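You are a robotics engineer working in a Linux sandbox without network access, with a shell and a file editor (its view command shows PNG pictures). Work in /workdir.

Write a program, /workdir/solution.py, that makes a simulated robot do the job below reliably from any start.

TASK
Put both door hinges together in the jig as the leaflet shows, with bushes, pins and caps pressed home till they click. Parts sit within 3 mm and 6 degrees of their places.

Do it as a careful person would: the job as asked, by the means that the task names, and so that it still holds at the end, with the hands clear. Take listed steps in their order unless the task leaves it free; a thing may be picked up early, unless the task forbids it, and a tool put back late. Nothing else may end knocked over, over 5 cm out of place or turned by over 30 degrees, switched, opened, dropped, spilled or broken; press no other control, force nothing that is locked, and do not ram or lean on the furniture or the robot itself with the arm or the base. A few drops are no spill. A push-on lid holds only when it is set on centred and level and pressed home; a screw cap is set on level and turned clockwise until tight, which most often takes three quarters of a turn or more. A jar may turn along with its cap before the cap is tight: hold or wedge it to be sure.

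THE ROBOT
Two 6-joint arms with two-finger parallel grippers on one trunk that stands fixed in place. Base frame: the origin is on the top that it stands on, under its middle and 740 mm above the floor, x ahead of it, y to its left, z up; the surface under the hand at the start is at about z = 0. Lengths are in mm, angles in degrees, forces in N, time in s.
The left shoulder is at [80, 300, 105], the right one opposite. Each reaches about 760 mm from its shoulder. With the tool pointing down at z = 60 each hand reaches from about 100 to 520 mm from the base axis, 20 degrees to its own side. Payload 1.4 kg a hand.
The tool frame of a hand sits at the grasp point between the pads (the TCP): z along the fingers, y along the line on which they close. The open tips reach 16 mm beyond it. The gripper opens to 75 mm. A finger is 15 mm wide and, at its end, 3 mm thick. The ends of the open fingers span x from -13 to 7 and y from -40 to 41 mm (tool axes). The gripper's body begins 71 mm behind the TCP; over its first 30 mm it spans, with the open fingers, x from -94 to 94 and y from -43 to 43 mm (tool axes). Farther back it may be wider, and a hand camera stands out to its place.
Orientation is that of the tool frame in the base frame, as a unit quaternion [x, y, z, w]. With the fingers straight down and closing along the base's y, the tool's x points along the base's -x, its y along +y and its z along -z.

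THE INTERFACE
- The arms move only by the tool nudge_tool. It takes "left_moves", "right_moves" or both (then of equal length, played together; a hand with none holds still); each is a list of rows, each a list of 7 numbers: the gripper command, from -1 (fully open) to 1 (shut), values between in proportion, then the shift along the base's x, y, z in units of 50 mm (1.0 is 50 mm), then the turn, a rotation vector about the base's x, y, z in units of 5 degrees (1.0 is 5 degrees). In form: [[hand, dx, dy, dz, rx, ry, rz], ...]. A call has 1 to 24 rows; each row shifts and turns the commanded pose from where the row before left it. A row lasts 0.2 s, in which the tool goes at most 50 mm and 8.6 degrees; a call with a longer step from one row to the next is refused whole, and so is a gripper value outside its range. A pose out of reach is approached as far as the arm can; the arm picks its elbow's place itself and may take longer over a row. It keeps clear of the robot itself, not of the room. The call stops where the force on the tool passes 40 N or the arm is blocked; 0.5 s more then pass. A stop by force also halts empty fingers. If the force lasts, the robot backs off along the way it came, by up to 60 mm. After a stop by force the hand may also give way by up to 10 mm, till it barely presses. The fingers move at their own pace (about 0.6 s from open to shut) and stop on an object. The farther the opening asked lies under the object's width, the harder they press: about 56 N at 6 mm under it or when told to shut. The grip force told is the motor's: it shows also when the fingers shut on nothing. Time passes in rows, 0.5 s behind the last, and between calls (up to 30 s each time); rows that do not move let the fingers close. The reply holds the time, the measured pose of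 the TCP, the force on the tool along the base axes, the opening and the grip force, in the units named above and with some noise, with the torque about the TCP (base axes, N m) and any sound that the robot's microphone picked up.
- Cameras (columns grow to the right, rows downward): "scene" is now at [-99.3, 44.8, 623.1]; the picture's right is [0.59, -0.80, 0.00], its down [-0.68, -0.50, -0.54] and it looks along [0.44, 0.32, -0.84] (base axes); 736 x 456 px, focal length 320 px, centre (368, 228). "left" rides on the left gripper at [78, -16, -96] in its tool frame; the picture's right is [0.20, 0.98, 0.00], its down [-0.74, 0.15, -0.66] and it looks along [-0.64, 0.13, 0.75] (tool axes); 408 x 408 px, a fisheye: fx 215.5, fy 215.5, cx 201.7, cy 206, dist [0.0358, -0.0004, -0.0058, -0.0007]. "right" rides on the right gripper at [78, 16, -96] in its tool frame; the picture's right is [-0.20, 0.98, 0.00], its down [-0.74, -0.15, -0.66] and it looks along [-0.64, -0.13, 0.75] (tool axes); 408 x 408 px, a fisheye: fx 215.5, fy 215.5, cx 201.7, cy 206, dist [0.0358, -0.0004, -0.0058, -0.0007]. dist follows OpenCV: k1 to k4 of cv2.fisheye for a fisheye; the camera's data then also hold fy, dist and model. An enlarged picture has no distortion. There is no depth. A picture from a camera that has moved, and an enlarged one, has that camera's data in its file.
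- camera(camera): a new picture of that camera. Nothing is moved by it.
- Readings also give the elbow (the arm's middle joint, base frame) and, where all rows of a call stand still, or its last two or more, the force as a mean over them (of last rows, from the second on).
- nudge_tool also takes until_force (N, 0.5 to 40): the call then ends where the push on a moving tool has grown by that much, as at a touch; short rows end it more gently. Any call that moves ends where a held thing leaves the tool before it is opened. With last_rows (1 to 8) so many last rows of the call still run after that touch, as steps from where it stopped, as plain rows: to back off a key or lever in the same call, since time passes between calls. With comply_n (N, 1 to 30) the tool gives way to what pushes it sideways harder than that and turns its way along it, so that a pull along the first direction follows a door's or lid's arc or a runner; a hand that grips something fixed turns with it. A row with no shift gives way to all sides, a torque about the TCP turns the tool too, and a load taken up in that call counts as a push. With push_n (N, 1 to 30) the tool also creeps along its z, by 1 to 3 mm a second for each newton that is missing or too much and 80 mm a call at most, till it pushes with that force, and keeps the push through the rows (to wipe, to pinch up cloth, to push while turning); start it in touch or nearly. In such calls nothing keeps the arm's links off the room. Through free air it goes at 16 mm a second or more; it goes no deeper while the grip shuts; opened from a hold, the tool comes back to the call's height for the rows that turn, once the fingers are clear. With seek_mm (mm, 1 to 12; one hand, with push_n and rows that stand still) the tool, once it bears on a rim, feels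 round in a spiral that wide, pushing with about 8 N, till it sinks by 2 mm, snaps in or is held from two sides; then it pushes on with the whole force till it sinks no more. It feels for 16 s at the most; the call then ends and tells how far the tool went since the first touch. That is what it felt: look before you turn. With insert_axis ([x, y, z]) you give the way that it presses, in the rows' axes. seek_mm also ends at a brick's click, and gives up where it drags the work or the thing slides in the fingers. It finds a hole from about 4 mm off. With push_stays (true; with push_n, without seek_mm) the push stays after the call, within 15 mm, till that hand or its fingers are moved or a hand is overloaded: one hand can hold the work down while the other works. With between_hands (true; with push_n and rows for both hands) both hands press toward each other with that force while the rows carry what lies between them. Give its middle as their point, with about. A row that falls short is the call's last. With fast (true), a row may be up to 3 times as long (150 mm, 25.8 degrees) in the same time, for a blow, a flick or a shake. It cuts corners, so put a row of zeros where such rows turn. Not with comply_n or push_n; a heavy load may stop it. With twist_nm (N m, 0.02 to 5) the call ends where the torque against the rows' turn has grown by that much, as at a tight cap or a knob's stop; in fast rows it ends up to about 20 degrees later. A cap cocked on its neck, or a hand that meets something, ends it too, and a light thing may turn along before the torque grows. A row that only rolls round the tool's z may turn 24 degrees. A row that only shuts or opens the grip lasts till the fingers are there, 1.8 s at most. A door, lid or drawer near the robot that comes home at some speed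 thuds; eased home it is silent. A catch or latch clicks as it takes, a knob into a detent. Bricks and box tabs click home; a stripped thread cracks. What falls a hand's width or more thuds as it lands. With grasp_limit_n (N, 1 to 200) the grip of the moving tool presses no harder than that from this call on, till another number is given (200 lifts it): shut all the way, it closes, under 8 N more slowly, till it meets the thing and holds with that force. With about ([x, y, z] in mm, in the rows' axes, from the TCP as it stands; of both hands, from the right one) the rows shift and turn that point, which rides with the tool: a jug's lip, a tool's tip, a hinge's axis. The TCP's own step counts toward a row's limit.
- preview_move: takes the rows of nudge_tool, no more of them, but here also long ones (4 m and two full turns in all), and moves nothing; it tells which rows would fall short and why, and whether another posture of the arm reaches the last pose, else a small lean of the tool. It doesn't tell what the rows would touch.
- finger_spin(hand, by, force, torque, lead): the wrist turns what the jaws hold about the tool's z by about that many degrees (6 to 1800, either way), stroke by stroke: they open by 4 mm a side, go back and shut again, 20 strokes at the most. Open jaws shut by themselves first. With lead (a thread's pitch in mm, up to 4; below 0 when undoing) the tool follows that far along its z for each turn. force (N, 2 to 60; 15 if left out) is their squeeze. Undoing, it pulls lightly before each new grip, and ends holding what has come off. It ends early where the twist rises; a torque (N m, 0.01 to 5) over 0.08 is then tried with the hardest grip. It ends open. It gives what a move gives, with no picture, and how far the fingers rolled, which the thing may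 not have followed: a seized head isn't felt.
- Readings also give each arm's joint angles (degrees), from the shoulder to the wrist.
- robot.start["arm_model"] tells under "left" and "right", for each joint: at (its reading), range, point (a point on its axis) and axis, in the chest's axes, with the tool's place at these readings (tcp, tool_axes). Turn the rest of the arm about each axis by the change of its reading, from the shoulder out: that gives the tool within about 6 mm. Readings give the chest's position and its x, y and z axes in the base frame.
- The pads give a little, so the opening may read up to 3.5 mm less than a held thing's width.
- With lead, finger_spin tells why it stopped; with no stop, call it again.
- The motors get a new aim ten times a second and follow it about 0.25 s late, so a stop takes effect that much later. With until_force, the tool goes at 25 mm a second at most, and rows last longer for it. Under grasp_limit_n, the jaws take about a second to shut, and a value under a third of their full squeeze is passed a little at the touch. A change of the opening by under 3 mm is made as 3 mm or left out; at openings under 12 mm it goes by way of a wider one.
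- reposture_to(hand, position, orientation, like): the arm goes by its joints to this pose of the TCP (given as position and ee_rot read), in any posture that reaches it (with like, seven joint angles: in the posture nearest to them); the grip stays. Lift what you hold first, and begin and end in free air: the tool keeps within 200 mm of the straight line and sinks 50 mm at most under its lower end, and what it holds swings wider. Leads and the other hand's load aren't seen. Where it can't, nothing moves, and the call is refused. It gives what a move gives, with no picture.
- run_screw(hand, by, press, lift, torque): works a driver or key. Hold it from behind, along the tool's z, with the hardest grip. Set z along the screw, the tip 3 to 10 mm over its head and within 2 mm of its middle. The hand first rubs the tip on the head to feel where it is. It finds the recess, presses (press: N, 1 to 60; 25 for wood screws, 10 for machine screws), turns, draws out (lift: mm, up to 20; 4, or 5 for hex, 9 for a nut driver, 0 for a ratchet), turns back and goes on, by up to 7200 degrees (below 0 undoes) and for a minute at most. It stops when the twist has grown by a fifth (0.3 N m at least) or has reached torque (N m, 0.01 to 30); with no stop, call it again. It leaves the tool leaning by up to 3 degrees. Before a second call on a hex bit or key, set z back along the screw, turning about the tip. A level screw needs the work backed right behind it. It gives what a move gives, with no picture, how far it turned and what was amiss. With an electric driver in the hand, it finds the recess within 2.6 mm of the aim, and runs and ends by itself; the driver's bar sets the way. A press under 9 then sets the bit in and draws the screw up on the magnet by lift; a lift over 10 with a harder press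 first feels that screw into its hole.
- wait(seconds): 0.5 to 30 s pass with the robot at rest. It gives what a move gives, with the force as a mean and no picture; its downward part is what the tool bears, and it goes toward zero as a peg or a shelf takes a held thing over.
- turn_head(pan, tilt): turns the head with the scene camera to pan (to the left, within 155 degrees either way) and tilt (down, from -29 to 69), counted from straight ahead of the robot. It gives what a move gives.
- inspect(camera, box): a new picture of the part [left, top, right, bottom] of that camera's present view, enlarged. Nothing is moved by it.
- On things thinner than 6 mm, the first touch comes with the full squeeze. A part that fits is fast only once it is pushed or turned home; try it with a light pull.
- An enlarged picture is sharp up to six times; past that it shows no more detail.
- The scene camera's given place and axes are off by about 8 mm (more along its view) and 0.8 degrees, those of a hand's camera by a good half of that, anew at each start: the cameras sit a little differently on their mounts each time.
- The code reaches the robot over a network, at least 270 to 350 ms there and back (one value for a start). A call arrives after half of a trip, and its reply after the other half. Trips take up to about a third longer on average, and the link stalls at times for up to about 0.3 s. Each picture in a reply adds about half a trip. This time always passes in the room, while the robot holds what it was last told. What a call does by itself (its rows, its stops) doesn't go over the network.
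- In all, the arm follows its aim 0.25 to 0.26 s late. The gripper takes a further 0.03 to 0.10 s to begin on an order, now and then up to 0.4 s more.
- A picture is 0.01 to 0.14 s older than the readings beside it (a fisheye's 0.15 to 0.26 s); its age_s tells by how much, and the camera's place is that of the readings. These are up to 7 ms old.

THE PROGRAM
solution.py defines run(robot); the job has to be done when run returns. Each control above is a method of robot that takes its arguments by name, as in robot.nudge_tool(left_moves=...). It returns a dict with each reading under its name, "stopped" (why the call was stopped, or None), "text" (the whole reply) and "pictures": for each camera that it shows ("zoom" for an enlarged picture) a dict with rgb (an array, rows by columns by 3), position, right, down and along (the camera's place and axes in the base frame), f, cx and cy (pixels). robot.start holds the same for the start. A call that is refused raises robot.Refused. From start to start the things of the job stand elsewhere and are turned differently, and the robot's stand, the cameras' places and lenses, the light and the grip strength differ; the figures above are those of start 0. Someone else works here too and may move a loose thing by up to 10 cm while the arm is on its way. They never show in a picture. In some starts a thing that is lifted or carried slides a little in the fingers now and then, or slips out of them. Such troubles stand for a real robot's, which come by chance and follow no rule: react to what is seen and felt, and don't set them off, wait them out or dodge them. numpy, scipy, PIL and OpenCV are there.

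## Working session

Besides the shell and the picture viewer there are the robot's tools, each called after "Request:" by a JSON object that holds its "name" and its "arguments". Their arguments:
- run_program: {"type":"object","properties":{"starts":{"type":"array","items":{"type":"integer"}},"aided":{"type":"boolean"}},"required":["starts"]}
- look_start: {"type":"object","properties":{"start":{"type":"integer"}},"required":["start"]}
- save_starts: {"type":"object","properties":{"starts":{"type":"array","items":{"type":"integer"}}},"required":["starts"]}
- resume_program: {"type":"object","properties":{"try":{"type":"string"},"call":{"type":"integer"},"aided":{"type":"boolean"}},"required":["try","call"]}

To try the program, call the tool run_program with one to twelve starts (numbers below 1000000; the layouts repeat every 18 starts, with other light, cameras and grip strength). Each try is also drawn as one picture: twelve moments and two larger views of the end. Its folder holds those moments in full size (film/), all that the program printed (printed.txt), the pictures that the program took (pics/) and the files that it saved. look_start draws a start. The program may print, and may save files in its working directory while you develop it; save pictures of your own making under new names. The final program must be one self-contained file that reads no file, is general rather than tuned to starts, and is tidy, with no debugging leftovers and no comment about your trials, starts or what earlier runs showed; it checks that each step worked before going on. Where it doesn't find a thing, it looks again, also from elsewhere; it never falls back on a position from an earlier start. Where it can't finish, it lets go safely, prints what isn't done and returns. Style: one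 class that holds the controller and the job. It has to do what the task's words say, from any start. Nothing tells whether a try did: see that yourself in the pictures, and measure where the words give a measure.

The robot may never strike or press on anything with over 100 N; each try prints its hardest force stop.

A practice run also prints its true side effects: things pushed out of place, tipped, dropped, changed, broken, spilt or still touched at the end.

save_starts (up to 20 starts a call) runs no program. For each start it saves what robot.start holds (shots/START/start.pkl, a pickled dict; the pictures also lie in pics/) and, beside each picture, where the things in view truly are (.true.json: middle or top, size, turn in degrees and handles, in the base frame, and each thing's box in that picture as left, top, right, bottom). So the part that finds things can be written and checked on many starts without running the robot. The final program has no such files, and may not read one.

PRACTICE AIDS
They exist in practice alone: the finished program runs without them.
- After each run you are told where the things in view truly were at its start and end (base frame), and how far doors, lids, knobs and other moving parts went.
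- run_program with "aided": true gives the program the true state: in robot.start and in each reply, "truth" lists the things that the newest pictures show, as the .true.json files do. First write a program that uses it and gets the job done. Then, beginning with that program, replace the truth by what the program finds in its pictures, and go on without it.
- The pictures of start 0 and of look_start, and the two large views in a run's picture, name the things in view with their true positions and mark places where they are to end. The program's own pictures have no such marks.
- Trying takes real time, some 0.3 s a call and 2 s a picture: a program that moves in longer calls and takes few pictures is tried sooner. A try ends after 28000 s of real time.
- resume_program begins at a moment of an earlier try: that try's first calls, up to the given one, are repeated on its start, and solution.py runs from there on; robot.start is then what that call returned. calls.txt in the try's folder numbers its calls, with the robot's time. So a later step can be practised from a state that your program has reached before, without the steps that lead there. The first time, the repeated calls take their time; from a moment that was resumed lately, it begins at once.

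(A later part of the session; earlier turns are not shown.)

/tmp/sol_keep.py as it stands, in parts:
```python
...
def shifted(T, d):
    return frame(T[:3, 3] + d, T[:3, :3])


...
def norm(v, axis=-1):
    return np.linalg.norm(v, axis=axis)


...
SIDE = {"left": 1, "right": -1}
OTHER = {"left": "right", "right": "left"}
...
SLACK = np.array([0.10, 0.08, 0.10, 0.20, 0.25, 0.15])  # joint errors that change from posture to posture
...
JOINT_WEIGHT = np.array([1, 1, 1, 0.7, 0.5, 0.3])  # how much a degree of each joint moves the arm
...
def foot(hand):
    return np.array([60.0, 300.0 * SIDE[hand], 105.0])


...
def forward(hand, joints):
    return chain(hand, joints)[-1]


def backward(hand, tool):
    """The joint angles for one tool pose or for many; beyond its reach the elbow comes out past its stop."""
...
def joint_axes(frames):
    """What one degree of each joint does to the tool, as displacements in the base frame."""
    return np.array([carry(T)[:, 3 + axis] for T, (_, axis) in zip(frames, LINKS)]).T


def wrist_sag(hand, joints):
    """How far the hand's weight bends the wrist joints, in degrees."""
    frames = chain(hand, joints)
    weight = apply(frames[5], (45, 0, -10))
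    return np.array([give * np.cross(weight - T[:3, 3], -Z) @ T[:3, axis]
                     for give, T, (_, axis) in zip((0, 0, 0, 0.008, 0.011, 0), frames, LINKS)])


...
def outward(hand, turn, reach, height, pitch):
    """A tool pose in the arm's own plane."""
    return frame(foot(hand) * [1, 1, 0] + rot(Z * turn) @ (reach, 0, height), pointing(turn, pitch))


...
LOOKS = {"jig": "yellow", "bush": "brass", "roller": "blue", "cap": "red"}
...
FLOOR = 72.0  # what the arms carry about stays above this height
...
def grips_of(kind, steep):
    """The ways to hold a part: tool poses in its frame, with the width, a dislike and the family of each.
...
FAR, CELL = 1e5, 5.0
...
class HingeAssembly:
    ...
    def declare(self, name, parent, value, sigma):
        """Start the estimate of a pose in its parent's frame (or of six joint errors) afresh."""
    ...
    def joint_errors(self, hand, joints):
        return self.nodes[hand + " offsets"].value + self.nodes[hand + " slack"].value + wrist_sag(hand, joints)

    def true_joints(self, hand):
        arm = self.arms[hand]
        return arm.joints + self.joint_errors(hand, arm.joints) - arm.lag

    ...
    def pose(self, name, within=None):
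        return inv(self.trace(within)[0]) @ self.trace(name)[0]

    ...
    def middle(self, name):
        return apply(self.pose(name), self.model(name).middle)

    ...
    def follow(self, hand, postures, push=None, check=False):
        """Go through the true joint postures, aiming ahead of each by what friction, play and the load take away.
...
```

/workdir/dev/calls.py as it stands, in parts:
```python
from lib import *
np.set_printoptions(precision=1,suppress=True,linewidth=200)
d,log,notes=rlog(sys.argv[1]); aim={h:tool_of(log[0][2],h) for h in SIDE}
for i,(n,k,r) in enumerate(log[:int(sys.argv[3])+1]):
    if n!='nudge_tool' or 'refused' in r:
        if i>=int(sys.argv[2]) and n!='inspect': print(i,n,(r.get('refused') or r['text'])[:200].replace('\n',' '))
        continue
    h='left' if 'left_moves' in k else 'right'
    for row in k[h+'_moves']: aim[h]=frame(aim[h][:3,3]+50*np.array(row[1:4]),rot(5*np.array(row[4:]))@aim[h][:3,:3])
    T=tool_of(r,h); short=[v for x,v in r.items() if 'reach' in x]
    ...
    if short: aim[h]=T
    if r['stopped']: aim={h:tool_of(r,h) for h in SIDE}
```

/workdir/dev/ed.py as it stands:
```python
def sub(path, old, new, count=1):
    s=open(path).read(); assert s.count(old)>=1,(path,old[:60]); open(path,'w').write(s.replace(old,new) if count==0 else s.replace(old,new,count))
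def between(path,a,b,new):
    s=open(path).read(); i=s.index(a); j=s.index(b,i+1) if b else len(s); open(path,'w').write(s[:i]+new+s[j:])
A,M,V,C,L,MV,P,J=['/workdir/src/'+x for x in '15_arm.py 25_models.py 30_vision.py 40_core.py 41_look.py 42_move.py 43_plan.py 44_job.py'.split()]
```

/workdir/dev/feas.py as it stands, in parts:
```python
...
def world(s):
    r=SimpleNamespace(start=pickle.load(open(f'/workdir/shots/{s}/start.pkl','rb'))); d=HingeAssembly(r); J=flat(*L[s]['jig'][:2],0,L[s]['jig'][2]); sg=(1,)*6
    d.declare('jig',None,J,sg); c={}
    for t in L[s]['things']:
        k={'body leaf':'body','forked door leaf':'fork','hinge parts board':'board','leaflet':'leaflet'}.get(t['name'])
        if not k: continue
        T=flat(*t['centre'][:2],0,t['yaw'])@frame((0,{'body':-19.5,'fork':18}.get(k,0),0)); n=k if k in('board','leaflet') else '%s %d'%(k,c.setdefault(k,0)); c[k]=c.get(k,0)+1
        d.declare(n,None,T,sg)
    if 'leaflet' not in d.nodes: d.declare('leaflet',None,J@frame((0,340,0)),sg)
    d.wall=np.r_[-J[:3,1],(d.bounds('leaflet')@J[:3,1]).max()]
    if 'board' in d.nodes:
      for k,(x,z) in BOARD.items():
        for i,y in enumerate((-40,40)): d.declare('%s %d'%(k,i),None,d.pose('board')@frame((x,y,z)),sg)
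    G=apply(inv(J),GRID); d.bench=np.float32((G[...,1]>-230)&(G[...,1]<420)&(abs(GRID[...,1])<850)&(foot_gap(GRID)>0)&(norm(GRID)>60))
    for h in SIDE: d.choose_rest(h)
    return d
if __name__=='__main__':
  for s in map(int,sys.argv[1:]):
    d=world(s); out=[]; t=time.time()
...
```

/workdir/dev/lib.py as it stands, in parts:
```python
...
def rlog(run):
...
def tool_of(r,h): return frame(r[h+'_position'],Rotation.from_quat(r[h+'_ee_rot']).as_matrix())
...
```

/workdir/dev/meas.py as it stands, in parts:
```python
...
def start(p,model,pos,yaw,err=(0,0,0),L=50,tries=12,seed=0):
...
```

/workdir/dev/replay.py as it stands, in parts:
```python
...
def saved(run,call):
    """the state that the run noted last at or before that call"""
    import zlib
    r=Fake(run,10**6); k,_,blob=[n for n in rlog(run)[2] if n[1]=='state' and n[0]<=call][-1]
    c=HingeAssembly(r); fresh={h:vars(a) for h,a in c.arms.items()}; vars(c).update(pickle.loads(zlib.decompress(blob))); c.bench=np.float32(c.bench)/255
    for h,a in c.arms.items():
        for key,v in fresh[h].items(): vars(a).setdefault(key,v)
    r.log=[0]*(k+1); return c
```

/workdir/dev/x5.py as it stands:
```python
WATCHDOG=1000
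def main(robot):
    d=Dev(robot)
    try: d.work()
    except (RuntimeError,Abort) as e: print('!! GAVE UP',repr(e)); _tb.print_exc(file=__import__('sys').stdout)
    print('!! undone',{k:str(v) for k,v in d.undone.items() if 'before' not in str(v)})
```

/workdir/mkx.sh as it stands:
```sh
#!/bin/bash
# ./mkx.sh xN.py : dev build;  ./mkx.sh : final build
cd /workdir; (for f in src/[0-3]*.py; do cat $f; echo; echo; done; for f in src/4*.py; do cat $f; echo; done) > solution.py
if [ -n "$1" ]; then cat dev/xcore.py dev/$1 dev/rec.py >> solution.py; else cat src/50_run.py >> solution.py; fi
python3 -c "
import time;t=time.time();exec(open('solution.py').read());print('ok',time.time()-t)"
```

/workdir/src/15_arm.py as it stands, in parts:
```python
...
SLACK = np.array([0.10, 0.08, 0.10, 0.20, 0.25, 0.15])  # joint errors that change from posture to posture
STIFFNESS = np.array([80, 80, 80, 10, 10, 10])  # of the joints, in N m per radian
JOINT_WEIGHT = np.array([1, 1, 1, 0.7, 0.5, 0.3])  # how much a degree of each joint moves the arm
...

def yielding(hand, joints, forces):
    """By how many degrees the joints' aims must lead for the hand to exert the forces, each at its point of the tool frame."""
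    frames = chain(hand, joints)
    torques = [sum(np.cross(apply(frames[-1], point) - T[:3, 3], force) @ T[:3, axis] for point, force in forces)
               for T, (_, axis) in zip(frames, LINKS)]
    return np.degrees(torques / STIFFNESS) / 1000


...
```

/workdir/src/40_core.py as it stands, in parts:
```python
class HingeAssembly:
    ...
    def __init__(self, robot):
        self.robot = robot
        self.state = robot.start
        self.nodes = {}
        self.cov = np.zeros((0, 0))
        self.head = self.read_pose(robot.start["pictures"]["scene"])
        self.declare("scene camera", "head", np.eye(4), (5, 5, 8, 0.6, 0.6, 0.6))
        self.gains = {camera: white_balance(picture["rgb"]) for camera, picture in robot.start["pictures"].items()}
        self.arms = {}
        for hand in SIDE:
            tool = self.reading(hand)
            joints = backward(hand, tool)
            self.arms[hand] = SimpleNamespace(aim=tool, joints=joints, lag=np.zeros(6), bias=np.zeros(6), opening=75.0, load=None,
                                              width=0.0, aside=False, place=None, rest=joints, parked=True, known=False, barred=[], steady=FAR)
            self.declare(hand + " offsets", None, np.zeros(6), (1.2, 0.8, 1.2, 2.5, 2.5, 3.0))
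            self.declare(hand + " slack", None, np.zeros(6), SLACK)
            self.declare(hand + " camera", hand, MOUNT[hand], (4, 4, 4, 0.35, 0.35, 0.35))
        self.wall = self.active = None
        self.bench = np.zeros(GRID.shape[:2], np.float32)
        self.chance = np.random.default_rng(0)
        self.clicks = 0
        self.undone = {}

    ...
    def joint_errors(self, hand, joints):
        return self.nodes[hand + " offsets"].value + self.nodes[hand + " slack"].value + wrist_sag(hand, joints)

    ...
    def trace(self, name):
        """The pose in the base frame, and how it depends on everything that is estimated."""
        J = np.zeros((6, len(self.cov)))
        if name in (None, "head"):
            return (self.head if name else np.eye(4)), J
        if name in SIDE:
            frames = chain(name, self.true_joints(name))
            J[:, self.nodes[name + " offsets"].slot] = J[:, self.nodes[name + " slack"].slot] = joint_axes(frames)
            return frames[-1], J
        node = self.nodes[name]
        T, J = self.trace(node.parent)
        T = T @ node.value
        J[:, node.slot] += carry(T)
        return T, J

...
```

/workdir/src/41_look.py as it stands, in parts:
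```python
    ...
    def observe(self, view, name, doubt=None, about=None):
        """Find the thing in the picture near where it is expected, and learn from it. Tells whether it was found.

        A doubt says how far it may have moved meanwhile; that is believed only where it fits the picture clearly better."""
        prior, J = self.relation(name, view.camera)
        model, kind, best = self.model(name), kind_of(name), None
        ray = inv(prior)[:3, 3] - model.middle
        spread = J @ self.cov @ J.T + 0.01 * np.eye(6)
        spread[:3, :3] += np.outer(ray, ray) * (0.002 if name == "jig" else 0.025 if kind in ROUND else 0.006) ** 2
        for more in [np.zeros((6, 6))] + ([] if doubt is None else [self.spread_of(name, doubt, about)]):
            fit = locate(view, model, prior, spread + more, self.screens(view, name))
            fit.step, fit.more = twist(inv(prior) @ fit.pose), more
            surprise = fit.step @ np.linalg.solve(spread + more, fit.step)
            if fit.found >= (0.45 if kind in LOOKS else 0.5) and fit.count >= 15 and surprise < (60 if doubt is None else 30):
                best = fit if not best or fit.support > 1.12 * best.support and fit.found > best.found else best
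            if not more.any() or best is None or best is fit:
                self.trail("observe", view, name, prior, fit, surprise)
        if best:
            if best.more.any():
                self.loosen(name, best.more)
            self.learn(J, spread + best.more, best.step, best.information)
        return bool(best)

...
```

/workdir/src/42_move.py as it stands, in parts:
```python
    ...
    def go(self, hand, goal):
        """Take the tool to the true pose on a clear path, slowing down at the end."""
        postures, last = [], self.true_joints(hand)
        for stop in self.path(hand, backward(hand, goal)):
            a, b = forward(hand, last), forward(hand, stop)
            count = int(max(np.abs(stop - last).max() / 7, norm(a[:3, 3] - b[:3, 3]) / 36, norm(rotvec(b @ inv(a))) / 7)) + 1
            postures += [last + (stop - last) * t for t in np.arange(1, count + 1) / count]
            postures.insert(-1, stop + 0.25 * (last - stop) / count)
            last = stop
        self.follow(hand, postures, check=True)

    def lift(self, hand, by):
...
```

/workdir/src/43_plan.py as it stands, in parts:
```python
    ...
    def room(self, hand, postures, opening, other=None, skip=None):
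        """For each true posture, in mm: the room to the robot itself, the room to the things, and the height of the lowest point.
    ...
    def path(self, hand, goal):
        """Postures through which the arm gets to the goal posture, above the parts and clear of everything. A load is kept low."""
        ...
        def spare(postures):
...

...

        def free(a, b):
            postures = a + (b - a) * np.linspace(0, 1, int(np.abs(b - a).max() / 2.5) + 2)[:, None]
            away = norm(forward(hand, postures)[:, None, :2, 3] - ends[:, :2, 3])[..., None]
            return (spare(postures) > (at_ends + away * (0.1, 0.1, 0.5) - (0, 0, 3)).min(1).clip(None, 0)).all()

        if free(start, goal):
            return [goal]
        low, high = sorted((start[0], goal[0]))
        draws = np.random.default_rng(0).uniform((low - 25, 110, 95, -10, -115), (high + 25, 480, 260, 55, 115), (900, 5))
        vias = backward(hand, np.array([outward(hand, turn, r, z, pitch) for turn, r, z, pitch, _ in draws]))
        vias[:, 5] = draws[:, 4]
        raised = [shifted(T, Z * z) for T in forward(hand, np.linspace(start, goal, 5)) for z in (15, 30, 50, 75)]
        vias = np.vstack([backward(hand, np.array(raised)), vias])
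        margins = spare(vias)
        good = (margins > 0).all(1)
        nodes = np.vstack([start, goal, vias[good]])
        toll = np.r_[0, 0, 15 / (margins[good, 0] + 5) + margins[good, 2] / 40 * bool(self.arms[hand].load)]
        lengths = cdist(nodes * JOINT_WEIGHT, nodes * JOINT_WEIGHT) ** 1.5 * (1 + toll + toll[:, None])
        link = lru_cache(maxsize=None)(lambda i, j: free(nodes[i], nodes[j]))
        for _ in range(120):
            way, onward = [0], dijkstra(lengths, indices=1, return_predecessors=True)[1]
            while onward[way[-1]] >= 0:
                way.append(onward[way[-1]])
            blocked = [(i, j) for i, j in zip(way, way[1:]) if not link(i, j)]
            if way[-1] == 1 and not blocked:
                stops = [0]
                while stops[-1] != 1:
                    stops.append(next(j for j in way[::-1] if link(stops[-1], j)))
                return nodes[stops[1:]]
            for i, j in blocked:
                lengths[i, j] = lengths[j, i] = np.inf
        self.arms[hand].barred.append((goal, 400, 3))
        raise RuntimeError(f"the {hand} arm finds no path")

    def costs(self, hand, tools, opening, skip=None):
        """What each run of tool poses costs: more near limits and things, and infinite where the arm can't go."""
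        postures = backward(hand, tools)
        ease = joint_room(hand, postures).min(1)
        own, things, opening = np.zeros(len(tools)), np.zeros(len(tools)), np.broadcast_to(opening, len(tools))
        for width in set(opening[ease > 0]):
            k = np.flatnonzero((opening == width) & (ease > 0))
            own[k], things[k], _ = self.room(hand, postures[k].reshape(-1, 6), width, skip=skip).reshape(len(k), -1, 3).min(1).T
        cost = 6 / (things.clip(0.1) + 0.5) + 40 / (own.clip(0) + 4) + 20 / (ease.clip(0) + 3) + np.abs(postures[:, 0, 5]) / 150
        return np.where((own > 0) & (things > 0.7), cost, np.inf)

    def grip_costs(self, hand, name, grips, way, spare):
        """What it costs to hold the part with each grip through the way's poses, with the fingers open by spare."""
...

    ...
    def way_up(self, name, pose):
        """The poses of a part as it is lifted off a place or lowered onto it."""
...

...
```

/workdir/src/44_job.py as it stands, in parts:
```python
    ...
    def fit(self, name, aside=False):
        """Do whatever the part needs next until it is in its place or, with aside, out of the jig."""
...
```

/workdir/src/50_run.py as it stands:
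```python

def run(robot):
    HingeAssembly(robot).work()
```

```bash
cd /workdir && python3 - <<'E'
exec(open('dev/ed.py').read())
sub(A,'''def yielding(hand''','''def error_shares(joints):
    """How much of each kind of joint error shows in a posture: some only with the arm swung far round or the hand leaning."""
    return {"offsets": 1, "slack": 1, "swing": max(abs(joints[0]) - 60, 0) / 70, "lean": (joints[4] / 40) ** 2}


def yielding(hand''')
sub(A,'''STIFFNESS =''','''ERRORS = {"offsets": (1.2, 0.8, 1.2, 2.5, 2.5, 3.0), "slack": SLACK, "swing": (0.4, 0.6, 0.4, 0.6, 0.6, 0.4),
          "lean": (0.4, 0.6, 0.6, 1.2, 1.2, 1.2)}  # the likely size of each kind of joint error, in degrees
STIFFNESS =''')
sub(C,'''            self.declare(hand + " offsets", None, np.zeros(6), (1.2, 0.8, 1.2, 2.5, 2.5, 3.0))
            self.declare(hand + " slack", None, np.zeros(6), SLACK)
''','''            for kind, sigma in ERRORS.items():
                self.declare(f"{hand} {kind}", None, np.zeros(6), sigma)
''')
sub(C,'''        return self.nodes[hand + " offsets"].value + self.nodes[hand + " slack"].value + wrist_sag(hand, joints)''',
'''        return sum(share * self.nodes[f"{hand} {kind}"].value for kind, share in error_shares(joints).items()) + wrist_sag(hand, joints)''')
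sub(C,'''            J[:, self.nodes[name + " offsets"].slot] = J[:, self.nodes[name + " slack"].slot] = joint_axes(frames)
''','''            axes = joint_axes(frames)
            for kind, share in error_shares(self.arms[name].joints).items():
                J[:, self.nodes[f"{name} {kind}"].slot] = share * axes
''')
sub(L,'''            if fit.found >= (0.45 if kind in LOOKS else 0.5) and fit.count >= 15 and surprise < (60 if doubt is None else 30):''',
'''            allowed = 150 if fit.found > 0.7 and fit.count > 200 else 60 if doubt is None else 30
            if fit.found >= (0.45 if kind in LOOKS else 0.5) and fit.count >= 15 and surprise < allowed:''')
sub('dev/replay.py',"    r.log=[0]*(k+1); return c","""    for h in SIDE:
        for kind,sg in ERRORS.items():
            if f'{h} {kind}' not in c.nodes: c.declare(f'{h} {kind}',None,np.zeros(6),sg)
    r.log=[0]*(k+1); return c""")
E
grep -n "joint_errors(" src/*.py | cut -c1-150; grep -n "def kind_of" -A3 src/*.py
cd dev; cat > t4.py <<'E'
from replay import *
np.set_printoptions(precision=0,suppress=True,linewidth=200)
for run,call,name in (('031_start21',271,'fork 1'),('031_start28',179,'fork 1'),('031_start28',179,'fork 0')):
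    c=saved(run,call); print(run,name,c.middle(name),{h:c.true_joints(h) for h in SIDE},{h:c.arms[h].rest for h in SIDE})
    for h in SIDE: c.arms[h].barred=[]
    g=grips_of('fork',True); way=c.way_up(name,c.pose(name))
    for h in SIDE:
        k=c.grip_costs(h,name,g,way,14)+g.dislike
        print(h,(k<np.inf).sum())
        for i in np.argsort(k)[:6]:
            if k[i]<np.inf:
                q=backward(h,way[1]@g.pose[i]); print('   %.0f'%k[i],g.width[i],q,c.room(h,np.array([q,backward(h,way[0]@g.pose[i])]),g.width[i]+14,skip=name)[:,0])
E
python3 t4.py
```

```text
src/40_core.py:47:    def joint_errors(self, hand, joints):
src/40_core.py:52:        return arm.joints + self.joint_errors(hand, arm.joints) - arm.lag
src/42_move.py:54:            posture = joints + self.joint_errors(hand, joints)
src/42_move.py:64:        errors, lag = self.joint_errors(hand, postures[-1]), arm.lag
src/42_move.py:88:        if joint_room(hand, postures - self.joint_errors(hand, postures[-1])).min() < -0.5:
src/43_plan.py:7:        read = postures - self.joint_errors(hand, arm.joints)
src/25_models.py:79:def kind_of(name):
src/25_models.py-80-    return name.split()[0]
src/25_models.py-81-
src/25_models.py-82-
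031_start21 fork 1 [-188.  -48.   33.] {'left': array([-10., -10., -15.,  87.,  -3., -11.]), 'right': array([20., -7., 30., 69.,  1., 65.])} {'left': array([-10., -10., -15.,  87.,  -3., -11.]), 'right': array([-62.,  22., -10.,  78.,  -0., -62.])}
left 31
   17 30.0 [-127.   17.    6.   38.    7.  -12.] [ 1. 11.]
   18 30.0 [-127.   16.    8.   37.    7.  -13.] [ 1. 11.]
   19 30.0 [-128.   10.   19.   22.   10.  -12.] [12. 19.]
   20 30.0 [-128.    8.   21.   22.   10.  -12.] [15. 21.]
   22 30.0 [-129.    4.   32.    5.   13.  -11.] [33. 38.]
   23 30.0 [-127.   22.   -3.   52.    5.  -13.] [0. 7.]
right 76
   3 30.0 [134.  18.   2.  67.  -9.  66.] [37. 47.]
   4 30.0 [129.  22.  -3.  71.   0.  62.] [16. 23.]
   4 30.0 [ 141.   15.    6.   69.    0. -106.] [39. 50.]
   5 30.0 [133.  18.   1.  67.  -9.  65.] [32. 41.]
   5 30.0 [ 137.   18.    1.   74.    9. -110.] [33. 33.]
   5 30.0 [128.  23.  -4.  72.   0.  61.] [10. 17.]
031_start28 fork 1 [-157.   23.   32.] {'left': array([130.,  15.,  -7.,  57.,  -0.,   0.]), 'right': array([ 41., -22.,  40.,  71.,  -0., -55.])} {'left': array([130.,  15.,  -7.,  57.,   0.,  -0.]), 'right': array([-100.,   15.,   -7.,   57.,    0.,    0.])}
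left 40
   4 30.0 [-131.   26.  -10.   73.   -0.   26.] [26. 31.]
   4 30.0 [-129.   19.    0.   62.   -5.   27.] [14. 22.]
   6 30.0 [-129.   17.    2.   62.   -5.   28.] [ 9. 19.]
   11 30.0 [-130.   23.   -6.   72.   -0.   27.] [19. 27.]
   14 30.0 [-132.   33.  -17.   83.    4.   25.] [14. 35.]
   16 4.7 [-145.   17.   11.   59.   10.  102.] [57. 57.]
right 28
   10 30.0 [130.  29. -13.  74.   0. -73.] [2. 7.]
   10 30.0 [128.  29. -15.  81. -19. 106.] [ 9. 11.]
   14 30.0 [127.  29. -14.  80. -19. 104.] [2. 6.]
   15 30.0 [128.  28. -12.  74.   0. -75.] [5. 7.]
   17 30.0 [131.  33. -18.  86. -28. 110.] [11. 11.]
   18 30.0 [132.  33. -19.  87. -28. 112.] [7. 7.]
031_start28 fork 0 [-100. -102.   32.] {'left': array([130.,  15.,  -7.,  57.,  -0.,   0.]), 'right': array([ 41., -22.,  40.,  71.,  -0., -55.])} {'left': array([130.,  15.,  -7.,  57.,   0.,  -0.]), 'right': array([-100.,   15.,   -7.,   57.,    0.,    0.])}
left 11
   19 4.7 [-100.   50.  -40.   82.  -10.  -79.] [19. 14.]
   33 8.0 [-103.   30.  -17.   73.   -9. -113.] [14.  8.]
   33 8.0 [ -99.   27.   -8.   65.  -19. -110.] [24. 25.]
   35 8.0 [-102.   43.  -37.   86.  -10.  -82.] [ 5. 13.]
   39 8.0 [ -96.   25.   -1.   57.  -29. -108.] [22. 15.]
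   39 8.0 [-128.   27.   -4.   60.   29.  105.] [12. 15.]
right 67
   5 30.0 [128.  -4.  26.  63.  -8.  58.] [12. 13.]
   6 30.0 [134.  -9.  30.  59. -18.  63.] [30. 31.]
   7 30.0 [127.  -4.  25.  63.  -8.  56.] [6. 6.]
   8 30.0 [133.  -8.  30.  59. -18.  61.] [23. 24.]
   11 30.0 [141. -11.  34.  57. -28.  69.] [49. 51.]
   12 30.0 [140. -11.  34.  56. -28.  67.] [42. 43.]
```

```bash
cd /workdir && python3 - <<'E'
exec(open('dev/ed.py').read())
between(P,"        low, high = sorted((start[0], goal[0]))","        link = lru_cache",'''        low, high = sorted((start[0], goal[0]))
        draws = self.chance.uniform((low - 25, 110, 95, -10, -115), (high + 25, 480, 260, 55, 115), (900, 5))
        draws[::2, 1] = 110 + (draws[::2, 1] - 110) / 3
        vias = backward(hand, np.array([outward(hand, turn, r, z, pitch) for turn, r, z, pitch, _ in draws]))
        vias[:, 5] = draws[:, 4]
        raised = [shifted(T, Z * z) for T in forward(hand, np.linspace(start, goal, 5)) for z in (15, 30, 50, 75)]
        around = [end + self.chance.uniform(0.05, 0.7, (150, 1)) * (vias[np.argsort(np.abs(vias[:, 0] - end[0]))[:150]] - end) for end in (start, goal)]
        vias = np.vstack([backward(hand, np.array(raised)), vias, *around])
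        margins = spare(vias)
        good = (margins > 0).all(1)
        nodes = np.vstack([start, goal, vias[good]])
        toll = np.r_[0, 0, 15 / (margins[good, 0] + 5) + margins[good, 2] / 40 * bool(self.arms[hand].load)]
        lengths = cdist(nodes * JOINT_WEIGHT, nodes * JOINT_WEIGHT) ** 1.5 * (1 + toll + toll[:, None])
''')
sub(P,'''        for _ in range(120):
''','''        for attempt in range(120):
            if attempt == 15:  # long swings keep meeting something, so go in short ones
                lengths[np.abs(nodes[:, 0] - nodes[:, :1]) > 10] = np.inf
''')
E
cd dev; cat > t5.py <<'E'
from replay import *
np.set_printoptions(precision=0,suppress=True,linewidth=200)
for run,call,name in (('031_start21',271,'fork 1'),('031_start28',179,'fork 1'),('031_start28',179,'fork 0')):
    c=saved(run,call); print(run,name)
    g=grips_of('fork',True); way=c.way_up(name,c.pose(name))
    for h in SIDE:
        c=saved(run,call); o=c.arms[OTHER[h]]; o.joints=o.rest-c.joint_errors(OTHER[h],o.rest)
        k=c.grip_costs(h,name,g,way,14)+g.dislike
        for i in np.argsort(k)[:5]:
            if k[i]<np.inf:
                q=backward(h,way[1]@g.pose[i]); c.arms[h].opening=g.width[i]+14; c.arms[h].barred=[]; t=time.time()
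                try: p=np.array(c.path(h,q)); res='%d stops '%len(p)+' '.join(str(np.r_[x[0],norm(forward(h,x)[:2,3]-foot(h)[:2]),forward(h,x)[2,3]]) for x in p[:-1])
                except RuntimeError as e: res=str(e)
                print('  ',h,'%.0f'%k[i],q,'%.1fs'%(time.time()-t),res)
E
python3 t5.py
```

```text
031_start21 fork 1
   left 17 [-127.   17.    6.   38.    7.  -12.] 0.6s the left arm finds no path
   left 18 [-127.   16.    8.   37.    7.  -13.] 0.6s the left arm finds no path
   left 19 [-128.   10.   19.   22.   10.  -12.] 0.6s the left arm finds no path
   left 20 [-128.    8.   21.   22.   10.  -12.] 0.6s the left arm finds no path
   left 22 [-129.    4.   32.    5.   13.  -11.] 0.6s the left arm finds no path
   right 3 [134.  18.   2.  67.  -9.  66.] 0.6s 3 stops [123. 243. 235.] [135. 331. 106.]
   right 4 [129.  22.  -3.  71.   0.  62.] 0.8s 3 stops [109. 189. 197.] [135. 288. 154.]
   right 4 [ 141.   15.    6.   69.    0. -106.] 0.3s 3 stops [120. 161. 156.] [145. 309. 111.]
   right 5 [133.  18.   1.  67.  -9.  65.] 0.9s 3 stops [121. 233. 201.] [134. 337. 113.]
   right 5 [ 137.   18.    1.   74.    9. -110.] 2.8s the right arm finds no path
031_start28 fork 1
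   left 4 [-131.   26.  -10.   73.   -0.   26.] 0.8s the left arm finds no path
   left 4 [-129.   19.    0.   62.   -5.   27.] 0.8s the left arm finds no path
   left 6 [-129.   17.    2.   62.   -5.   28.] 0.8s the left arm finds no path
   left 11 [-130.   23.   -6.   72.   -0.   27.] 0.8s the left arm finds no path
   left 14 [-132.   33.  -17.   83.    4.   25.] 0.9s the left arm finds no path
   right 10 [128.  29. -15.  81. -19. 106.] 0.9s 4 stops [128. 218. 189.] [128. 272. 100.] [132. 350. 109.]
   right 14 [127.  29. -14.  80. -19. 104.] 0.8s 3 stops [131. 248. 184.] [137. 329. 112.]
   right 17 [131.  33. -18.  86. -28. 110.] 0.6s 4 stops [120. 224. 232.] [132. 253. 169.] [135. 403. 154.]
   right 18 [132.  33. -19.  87. -28. 112.] 0.9s 2 stops [135. 215. 179.]
   right 19 [136.  35. -17.  80. -18. -66.] 2.9s the right arm finds no path
031_start28 fork 0
   left 19 [-100.   50.  -40.   82.  -10.  -79.] 0.6s the left arm finds no path
   left 33 [-103.   30.  -17.   73.   -9. -113.] 0.6s the left arm finds no path
   left 33 [ -99.   27.   -8.   65.  -19. -110.] 0.6s the left arm finds no path
   left 35 [-102.   43.  -37.   86.  -10.  -82.] 0.6s the left arm finds no path
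   left 39 [ -96.   25.   -1.   57.  -29. -108.] 0.5s the left arm finds no path
   right 5 [128.  -4.  26.  63.  -8.  58.] 0.6s 2 stops [128. 181. 110.]
   right 6 [134.  -9.  30.  59. -18.  63.] 0.3s 2 stops [138. 201. 130.]
   right 7 [127.  -4.  25.  63.  -8.  56.] 0.6s 2 stops [118. 183. 136.]
   right 8 [133.  -8.  30.  59. -18.  61.] 0.4s 2 stops [132. 207. 182.]
   right 11 [141. -11.  34.  57. -28.  69.] 0.3s 2 stops [139. 210. 116.]
```

```bash
cd /workdir/dev; cat > t6.py <<'E'
from replay import *
np.set_printoptions(precision=0,suppress=True,linewidth=200)
for run,call in (('031_start21',271),('031_start28',179)):
    c=saved(run,call); d,log,notes=rlog(run); h='left'
    print(run,'start',backward(h,tool_of(log[0][2],h)),tool_of(log[0][2],h)[:3,3],'wall',c.wall.round(2)*[100,100,100,1],'room now',c.room(h,c.true_joints(h)[None],75))
    rng=np.random.default_rng(0)
    for turn in range(-150,151,15):
        D=rng.uniform((110,95,-10,-115),(480,400,55,115),(400,4)); V=backward(h,np.array([outward(h,turn,r,z,p) for r,z,p,_ in D])); V[:,5]=D[:,3]
        m=(c.room(h,V,44)-(0,10,FLOOR)).min(1); k=m.argmax(); print(turn,(m>0).sum(),((m>0)&(D[:,1]<260)).sum(),m.max().round(),D[k],end=' | ')
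    print()
E
python3 t6.py
```

```text
031_start21 start [-10. -10. -15.  87.  -3. -11.] [300. 241. 292.] wall [-71. -70.  -0. 443.] room now [[-48.   2. 269.]]
-150 151 118 86.0 [321. 193.  29. -37.] | -135 135 114 51.0 [248. 263.  36.  33.] | -120 31 24 40.0 [164. 153.  11.  77.] | -105 79 49 41.0 [479. 326.  54. -83.] | -90 157 126 87.0 [435. 298.  54.  59.] | -75 177 135 86.0 [361. 365.  54.  59.] | -60 163 123 61.0 [330. 331.  45. -75.] | -45 86 41 56.0 [398. 320.  51. -96.] | -30 14 1 38.0 [124. 295.  54. -93.] | -15 9 1 27.0 [164. 332.  50.  50.] | 0 5 0 18.0 [ 161.  324.   52. -103.] | 15 5 3 20.0 [148. 273.  55. -80.] | 30 5 4 27.0 [111. 211.  39. -14.] | 45 6 3 22.0 [119. 162.  46.  40.] | 60 4 3 23.0 [120. 274.  46. -16.] | 75 8 7 23.0 [146. 192.  51.  51.] | 90 13 13 25.0 [113. 187.  29. -27.] | 105 53 41 40.0 [127. 168.  44. -43.] | 120 141 115 52.0 [279. 309.  44.  82.] | 135 186 143 46.0 [354. 298.  49. -36.] | 150 0 0 -14.0 [426. 152.  34. -42.] | 
031_start28 start [-10. -10. -15.  87.  -2. -10.] [300. 243. 293.] wall [-70. -71.   0. 419.] room now [[ 35. 134. 134.]]
-150 137 106 86.0 [321. 193.  29. -37.] | -135 124 104 47.0 [254. 257.  33.  34.] | -120 20 15 25.0 [202. 155.  19.  51.] | -105 57 35 41.0 [479. 326.  54. -83.] | -90 141 114 108.0 [457. 331.  54.  54.] | -75 184 142 88.0 [333. 334.  50.  79.] | -60 185 145 61.0 [330. 331.  45. -75.] | -45 91 46 65.0 [141. 199.  51. -51.] | -30 39 26 50.0 [155. 262.  50.   0.] | -15 22 15 39.0 [112. 279.  54. -49.] | 0 4 4 20.0 [127. 137.  54. -71.] | 15 1 1 5.0 [137. 240.  54. -28.] | 30 3 2 12.0 [124. 324.  53. -18.] | 45 1 1 7.0 [113. 184.  49. -34.] | 60 0 0 -3.0 [120. 274.  46. -16.] | 75 1 1 9.0 [115. 195.  47.  -4.] | 90 4 4 32.0 [112. 231.  48.  48.] | 105 17 12 27.0 [113. 169.  27.  71.] | 120 89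 77 54.0 [160. 185.  43.  77.] | 135 185 142 46.0 [243. 333.  50. -11.] | 150 0 0 -14.0 [121. 313.  54. -66.] | 
```

```bash
cd /workdir; python3 - <<'E'
import cv2,numpy as np
a=[cv2.imread(f'runs/031_start{s}/pics/000_scene.png') for s in (21,28)]
cv2.imwrite('view/a.png',cv2.resize(np.hstack(a),None,fx=.88,fy=.88))
E
```

```text
(no output)
```

View /workdir/view/a.png

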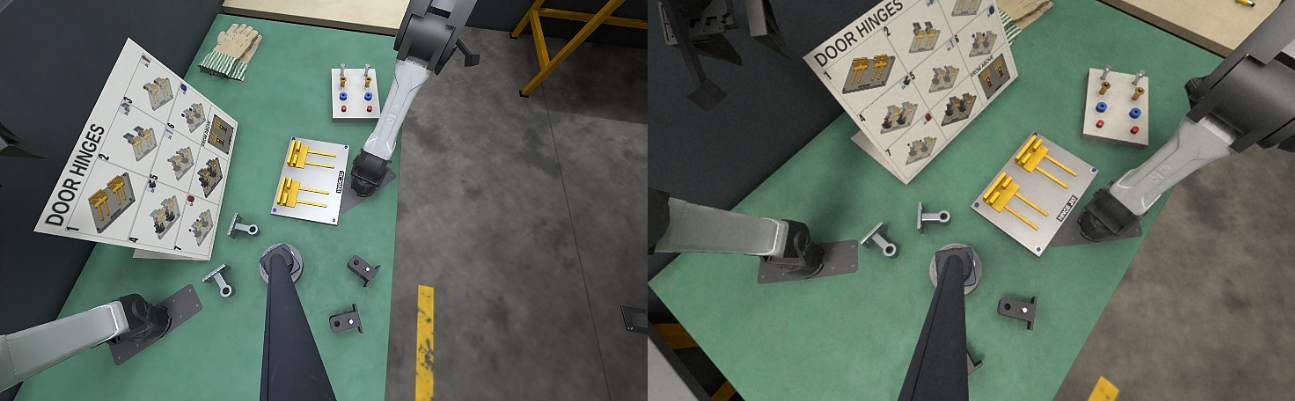

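```bash
cd /workdir && python3 - <<'E'
exec(open('dev/ed.py').read())
sub(P,'''        draws[::2, 1] = 110 + (draws[::2, 1] - 110) / 3
''','''        draws[::2, 1] = 110 + (draws[::2, 1] - 110) / 3
        draws[::3, 2:4] = draws[::3, 2:4] * (1, 0.4) + (140, 38)
''')
sub(P,'''        self.arms[hand].barred.append((goal, 400, 3))
''','''        self.arms[hand].barred.append((goal, 400, 3))
        self.arms[hand].pathless += 1
''')
sub(P,'''        return np.where((own > 0) & (things > 0.7), cost, np.inf)''','''        return np.where((own > 0) & (things > 0.7), cost + 5 * self.arms[hand].pathless, np.inf)''')
sub(MV,'''        self.follow(hand, postures, check=True)
''','''        self.arms[hand].pathless = 0
        self.follow(hand, postures, check=True)
''')
sub(C,"known=False, barred=[], steady=FAR)","known=False, barred=[], pathless=0, steady=FAR)")
E
cd dev; python3 t5.py | grep "left\|no path"; python3 calls.py 031_start28 193 203 | cut -c1-330
```

```text
   left 17 [-127.   17.    6.   38.    7.  -12.] 0.6s the left arm finds no path
   left 18 [-127.   16.    8.   37.    7.  -13.] 0.5s 4 stops [-39. 204. 375.] [-125.  259.  224.] [-135.  297.  166.]
   left 19 [-128.   10.   19.   22.   10.  -12.] 0.7s 4 stops [-64. 154. 316.] [-129.  280.  200.] [-135.  286.  139.]
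   left 20 [-128.    8.   21.   22.   10.  -12.] 0.7s 4 stops [-35. 193. 329.] [-124.  181.  112.] [-131.  376.  112.]
   left 22 [-129.    4.   32.    5.   13.  -11.] 1.8s 5 stops [-55. 182. 395.] [-121.  203.  155.] [-135.  308.  123.] [-131.  410.   98.]
   right 5 [ 137.   18.    1.   74.    9. -110.] 2.7s the right arm finds no path
   left 4 [-131.   26.  -10.   73.   -0.   26.] 0.7s the left arm finds no path
   left 4 [-129.   19.    0.   62.   -5.   27.] 0.7s the left arm finds no path
   left 6 [-129.   17.    2.   62.   -5.   28.] 0.8s the left arm finds no path
   left 11 [-130.   23.   -6.   72.   -0.   27.] 0.7s the left arm finds no path
   left 14 [-132.   33.  -17.   83.    4.   25.] 0.8s the left arm finds no path
   right 19 [136.  35. -17.  80. -18. -66.] 2.5s the right arm finds no path
   left 19 [-100.   50.  -40.   82.  -10.  -79.] 0.6s the left arm finds no path
   left 33 [-103.   30.  -17.   73.   -9. -113.] 0.6s the left arm finds no path
   left 33 [ -99.   27.   -8.   65.  -19. -110.] 0.6s the left arm finds no path
   left 35 [-102.   43.  -37.   86.  -10.  -82.] 0.6s the left arm finds no path
   left 39 [ -96.   25.   -1.   57.  -29. -108.] 0.6s the left arm finds no path
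193 l 1 aim [-197.4  607.   148.1] got [-197.3  606.6  147.7] q [130.  15.  -7.  57.   0.  -0.] dq [-0.  -0.1  0.  -0.1  0.  -0.1] F [1.4, -0.5, -0.2] w 22.0   
194 l 1 aim [-197.6  607.   148.3] got [-197.4  606.7  147.8] q [130.  15.  -7.  57.   0.  -0.] dq [-0.  -0.1 -0.  -0.1  0.  -0.1] F [0.0, -0.9, -1.0] w 22.0   
195 l 1 aim [-197.7  607.1  148.4] got [-197.5  606.7  148. ] q [130.  15.  -7.  57.   0.  -0.] dq [-0.  -0.  -0.  -0.1  0.  -0.1] F [-0.4, 0.3, -0.4] w 43.9   
196 preview_move every row is in reach
197 l 2 aim [-198.7  609.3  154.2] got [-197.6  607.2  148.2] q [130.  15.  -7.  57.   0.  -0.] dq [ 0.1 -0.7 -0.1 -0.6 -0.5  0.1] F [0.3, 0.4, -0.3] w 43.9   
198 preview_move every row is in reach
199 r 24 aim [225.2 -96.  178.7] got [228.6 -93.6 178.2] q [43. -9. 11. 73. -1. 60.] dq [ 0.  -0.8  0.6  0.2  0.2 -0.2] F [0.2, 0.1, -0.5] w 43.6   
200 preview_move every row is in reach
201 r 24 aim [-181.9   -1.8  129.2] got [-184.1   -8.   133.6] q [131.  19. -11.  80. -16. 108.] dq [ 0.1  1.4 -0.9  0.5 -2.1  1.3] F [1.8, -2.8, -1.0] w 43.6  row 24 (row 24: the arm would meet the robot's body; short by 7.0 mm a 
202 r 1 aim [-185.1  -12.8  138.1] got [-184.2   -8.   133.7] q [131.  19. -11.  80. -16. 108.] dq [-0.5 -1.2  0.7 -0.3  2.2 -1.7] F [2.0, -2.6, -1.1] w 43.6  row 1 (row 1: the arm would meet the robot's body; short by 7.0 mm and 
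203 r 1 aim [-184.3   -8.   133.8] got [-184.3   -8.   133.7] q [131.  19. -11.  80. -16. 108.] dq [-0.  0. -0.  0.  0. -0.] F [1.8, -2.3, -0.5] w 43.6   
```

```bash
cd /workdir && sed -i 's/^WATCHDOG=1000/WATCHDOG=1000; PATIENCE=10/' dev/x5.py && ./mkx.sh x5.py
```

```text
ok 0.683997392654419
```

Request:
{"name": "run_program", "arguments": {"starts": [21,28,35,31,26,30]}}

```text
start 21: the program ran to its end; ended at 897 s after 593 calls; force stops 0; side effects: none; picture: runs/032_start21/film.png
truly, at the start (base frame, mm): body leaf middle [130.0, 27.0, 22.0], turned -47.0 degrees; forked door leaf middle [-114.0, -151.0, 33.0], turned -73.0 degrees; stop roller middle [289.0, -498.0, 28.0], turned 145.0 degrees; body leaf middle [44.0, 134.0, 22.0], turned -87.0 degrees; forked door leaf middle [-181.0, -50.0, 33.0], turned -23.0 degrees; stop roller middle [335.0, -432.0, 28.0], turned 145.0 degrees; hinge bush middle [330.0, -527.0, 36.0], turned 145.0 degrees; hinge pin middle [372.0, -555.0, 32.0], turned 145.0 degrees; roller cap middle [248.0, -470.0, 29.0], turned 145.0 degrees; hinge bush middle [376.0, -461.0, 36.0], turned 145.0 degrees; hinge pin middle [417.0, -489.0, 32.0], turned 145.0 degrees; roller cap middle [294.0, -404.0, 29.0], turned 145.0 degrees; hinge parts board middle [333.0, -479.0, 15.0], turned -35.0 degrees; leaflet middle [341.0, 90.0, 133.0], turned -37.0 degrees
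truly, at the end (base frame, mm): body leaf middle [226.0, -213.0, 40.0], turned -45.0 degrees; forked door leaf middle [115.0, -155.0, 45.0], turned -45.0 degrees; stop roller middle [192.0, -246.0, 62.0], turned -115.0 degrees; body leaf middle [141.0, -128.0, 40.0], turned -45.0 degrees; forked door leaf middle [199.0, -239.0, 45.0], turned -45.0 degrees; stop roller middle [108.0, -162.0, 62.0], turned -144.0 degrees; hinge pin middle [212.0, -226.0, 40.0], turned -174.0 degrees; roller cap middle [107.0, -162.0, 75.0], turned -114.0 degrees; hinge pin middle [127.0, -142.0, 40.0], turned -135.0 degrees; roller cap middle [192.0, -246.0, 75.0], turned 176.0 degrees; hinge parts board middle [333.0, -479.0, 15.0], turned -35.0 degrees
!! undone {}
real 519 s, cpu 107 s, 594 calls

start 28: the program ran to its end; ended at 890 s after 577 calls; force stops 0; side effects: none; picture: runs/032_start28/film.png
truly, at the start (base frame, mm): body leaf middle [114.0, 33.0, 22.0], turned -6.0 degrees; forked door leaf middle [-84.0, -102.0, 33.0], turned -20.0 degrees; stop roller middle [316.0, -465.0, 28.0], turned 160.0 degrees; body leaf middle [70.0, 140.0, 22.0], turned -48.0 degrees; forked door leaf middle [-146.0, 10.0, 33.0], turned -67.0 degrees; stop roller middle [343.0, -390.0, 28.0], turned 160.0 degrees; hinge bush middle [363.0, -482.0, 36.0], turned 160.0 degrees; hinge pin middle [410.0, -499.0, 32.0], turned 160.0 degrees; roller cap middle [269.0, -448.0, 29.0], turned 160.0 degrees; hinge bush middle [390.0, -407.0, 36.0], turned 160.0 degrees; hinge pin middle [437.0, -424.0, 32.0], turned 160.0 degrees; roller cap middle [296.0, -373.0, 29.0], turned 160.0 degrees; hinge parts board middle [353.0, -436.0, 15.0], turned -20.0 degrees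; leaflet middle [420.0, 4.0, 133.0], turned -47.0 degrees
truly, at the end (base frame, mm): body leaf middle [226.0, -212.0, 40.0], turned -45.0 degrees; forked door leaf middle [199.0, -239.0, 45.0], turned -45.0 degrees; stop roller middle [192.0, -246.0, 62.0], turned -95.0 degrees; body leaf middle [141.0, -128.0, 40.0], turned -45.0 degrees; forked door leaf middle [115.0, -154.0, 45.0], turned -45.0 degrees; stop roller middle [108.0, -161.0, 62.0], turned -123.0 degrees; hinge pin middle [212.0, -226.0, 40.0], turned -163.0 degrees; roller cap middle [192.0, -246.0, 75.0], turned -174.0 degrees; hinge bush middle [127.0, -142.0, 36.0], turned 166.0 degrees; hinge pin middle [127.0, -142.0, 40.0], turned -132.0 degrees; roller cap middle [108.0, -162.0, 75.0], turned -123.0 degrees; hinge parts board middle [353.0, -436.0, 15.0], turned -20.0 degrees
!! undone {}
real 530 s, cpu 121 s, 578 calls

start 35: the program ran to its end; ended at 590 s after 407 calls; force stops 0; side effects: none; picture: runs/032_start35/film.png
truly, at the start (base frame, mm): body leaf middle [117.0, -56.0, 22.0], turned -41.0 degrees; forked door leaf middle [2.0, -174.0, 33.0], turned -22.0 degrees; stop roller middle [408.0, -436.0, 28.0], turned 131.0 degrees; body leaf middle [155.0, 124.0, 22.0], turned -50.0 degrees; forked door leaf middle [-71.0, -70.0, 33.0], turned -46.0 degrees; stop roller middle [468.0, -383.0, 28.0], turned 131.0 degrees; hinge bush middle [441.0, -473.0, 36.0], turned 131.0 degrees; hinge pin middle [473.0, -511.0, 32.0], turned 131.0 degrees; roller cap middle [375.0, -398.0, 29.0], turned 131.0 degrees; hinge bush middle [501.0, -421.0, 36.0], turned 131.0 degrees; hinge pin middle [534.0, -458.0, 32.0], turned 131.0 degrees; roller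 cap middle [435.0, -345.0, 29.0], turned 131.0 degrees; leaflet middle [514.0, 8.0, 133.0], turned -42.0 degrees; hinge parts board middle [454.0, -428.0, 15.0], turned -49.0 degrees
truly, at the end (base frame, mm): body leaf middle [212.0, -128.0, 40.0], turned -45.0 degrees; forked door leaf middle [186.0, -154.0, 45.0], turned -45.0 degrees; stop roller middle [263.0, -246.0, 62.0], turned -155.0 degrees; body leaf middle [297.0, -212.0, 40.0], turned -45.0 degrees; forked door leaf middle [270.0, -239.0, 45.0], turned -45.0 degrees; stop roller middle [178.0, -162.0, 62.0], turned 75.0 degrees; hinge pin middle [283.0, -226.0, 40.0], turned -176.0 degrees; roller cap middle [178.0, -161.0, 75.0], turned 174.0 degrees; hinge pin middle [198.0, -142.0, 40.0], turned 175.0 degrees; roller cap middle [263.0, -246.0, 75.0], turned 135.0 degrees; hinge parts board middle [454.0, -428.0, 15.0], turned -49.0 degrees
!! undone {}
real 353 s, cpu 72 s, 408 calls

start 31: the program ran to its end; ended at 652 s after 440 calls; force stops 0; side effects: none; picture: runs/032_start31/film.png
truly, at the start (base frame, mm): body leaf middle [85.0, -476.0, 22.0], turned 111.0 degrees; forked door leaf middle [374.0, -377.0, 33.0], turned 61.0 degrees; stop roller middle [282.0, 28.0, 28.0], turned -88.0 degrees; body leaf middle [215.0, -462.0, 22.0], turned 94.0 degrees; forked door leaf middle [224.0, -563.0, 33.0], turned 76.0 degrees; stop roller middle [203.0, 25.0, 28.0], turned -88.0 degrees; hinge bush middle [281.0, 78.0, 36.0], turned -88.0 degrees; hinge pin middle [279.0, 128.0, 32.0], turned -88.0 degrees; roller cap middle [284.0, -22.0, 29.0], turned -88.0 degrees; hinge bush middle [201.0, 75.0, 36.0], turned -88.0 degrees; hinge pin middle [199.0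, 125.0, 32.0], turned -88.0 degrees; roller cap middle [204.0, -25.0, 29.0], turned -88.0 degrees; hinge parts board middle [242.0, 52.0, 15.0], turned 92.0 degrees
truly, at the end (base frame, mm): body leaf middle [190.0, -310.0, 40.0], turned 90.0 degrees; forked door leaf middle [228.0, -190.0, 45.0], turned 90.0 degrees; stop roller middle [238.0, -190.0, 62.0], turned -39.0 degrees; body leaf middle [191.0, -190.0, 40.0], turned 90.0 degrees; forked door leaf middle [228.0, -310.0, 45.0], turned 90.0 degrees; stop roller middle [238.0, -311.0, 62.0], turned 169.0 degrees; hinge bush middle [210.0, -310.0, 36.0], turned 171.0 degrees; hinge pin middle [210.0, -310.0, 40.0], turned -177.0 degrees; roller cap middle [238.0, -310.0, 75.0], turned 176.0 degrees; hinge pin middle [210.0, -190.0, 40.0], turned -150.0 degrees; roller cap middle [238.0, -190.0, 75.0], turned -130.0 degrees
!! undone {}
real 399 s, cpu 92 s, 441 calls

start 26: the program ran to its end; ended at 426 s after 284 calls; force stops 0; side effects: none; picture: runs/032_start26/film.png
truly, at the start (base frame, mm): body leaf middle [275.0, 7.0, 22.0], turned -96.0 degrees; forked door leaf middle [155.0, -16.0, 33.0], turned -91.0 degrees; stop roller middle [122.0, -463.0, 28.0], turned 77.0 degrees; body leaf middle [251.0, 95.0, 22.0], turned -77.0 degrees; forked door leaf middle [105.0, 102.0, 33.0], turned -110.0 degrees; stop roller middle [200.0, -481.0, 28.0], turned 77.0 degrees; hinge bush middle [111.0, -512.0, 36.0], turned 77.0 degrees; hinge pin middle [100.0, -560.0, 32.0], turned 77.0 degrees; hinge bush middle [189.0, -529.0, 36.0], turned 77.0 degrees; hinge pin middle [178.0, -578.0, 32.0], turned 77.0 degrees; roller cap middle [211.0, -432.0, 29.0], turned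 77.0 degrees; leaflet middle [486.0, -148.0, 133.0], turned -83.0 degrees; hinge parts board middle [155.0, -496.0, 15.0], turned -103.0 degrees; work gloves middle [499.0, -662.0, 13.0], turned -98.0 degrees
truly, at the end (base frame, mm): body leaf middle [160.0, -140.0, 40.0], turned -90.0 degrees; forked door leaf middle [155.0, -16.0, 33.0], turned -91.0 degrees; stop roller middle [112.0, -140.0, 62.0], turned -157.0 degrees; body leaf middle [160.0, -260.0, 40.0], turned -90.0 degrees; forked door leaf middle [122.0, -140.0, 45.0], turned -90.0 degrees; stop roller middle [125.0, -543.0, 28.0], turned 73.0 degrees; hinge pin middle [100.0, -560.0, 32.0], turned 77.0 degrees; roller cap middle [112.0, -140.0, 76.0], turned 132.0 degrees; hinge bush middle [140.0, -260.0, 36.0], turned 32.0 degrees; hinge pin middle [140.0, -140.0, 40.0], turned -167.0 degrees; roller cap middle [211.0, -432.0, 29.0], turned 77.0 degrees; hinge parts board middle [155.0, -496.0, 15.0], turned -103.0 degrees; work gloves middle [499.0, -662.0, 13.0], turned -98.0 degrees
!! undone {'fork 1': 'the block that an arm stands on takes up its seat'}
real 263 s, cpu 51 s, 285 calls

start 30: the program ran to its end; ended at 955 s after 602 calls; force stops 0; side effects: none; picture: runs/032_start30/film.png
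truly, at the start (base frame, mm): body leaf middle [265.0, 413.0, 22.0], turned -80.0 degrees; forked door leaf middle [-21.0, 438.0, 33.0], turned -117.0 degrees; stop roller middle [194.0, -65.0, 28.0], turned 95.0 degrees; body leaf middle [230.0, 509.0, 22.0], turned -87.0 degrees; forked door leaf middle [137.0, 430.0, 33.0], turned -70.0 degrees; stop roller middle [274.0, -58.0, 28.0], turned 95.0 degrees; hinge bush middle [199.0, -115.0, 36.0], turned 95.0 degrees; hinge pin middle [203.0, -165.0, 32.0], turned 95.0 degrees; roller cap middle [189.0, -15.0, 29.0], turned 95.0 degrees; hinge bush middle [278.0, -107.0, 36.0], turned 95.0 degrees; hinge pin middle [283.0, -157.0, 32.0], turned 95.0 degrees; roller cap middle [269.0, -8.0, 29.0], turned 95.0 degrees; work gloves middle [499.0, -262.0, 13.0], turned -98.0 degrees; leaflet middle [477.0, 322.0, 133.0], turned -97.0 degrees; hinge parts board middle [236.0, -86.0, 15.0], turned -85.0 degrees; pencil middle [530.0, -700.0, 4.0], turned -76.0 degrees
truly, at the end (base frame, mm): body leaf middle [160.0, 140.0, 40.0], turned -90.0 degrees; forked door leaf middle [-21.0, 438.0, 33.0], turned -117.0 degrees; stop roller middle [194.0, -65.0, 28.0], turned 95.0 degrees; body leaf middle [230.0, 509.0, 22.0], turned -87.0 degrees; forked door leaf middle [122.0, 140.0, 45.0], turned -90.0 degrees; stop roller middle [112.0, 140.0, 62.0], turned -131.0 degrees; hinge bush middle [139.0, 260.0, 26.0], turned 70.0 degrees; roller cap middle [189.0, -15.0, 29.0], turned 95.0 degrees; hinge pin middle [140.0, 140.0, 40.0], turned 151.0 degrees; roller cap middle [112.0, 140.0, 75.0], turned 99.0 degrees
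!! undone {'bush 0': "it can't be found"}
real 645 s, cpu 177 s, 603 calls
```

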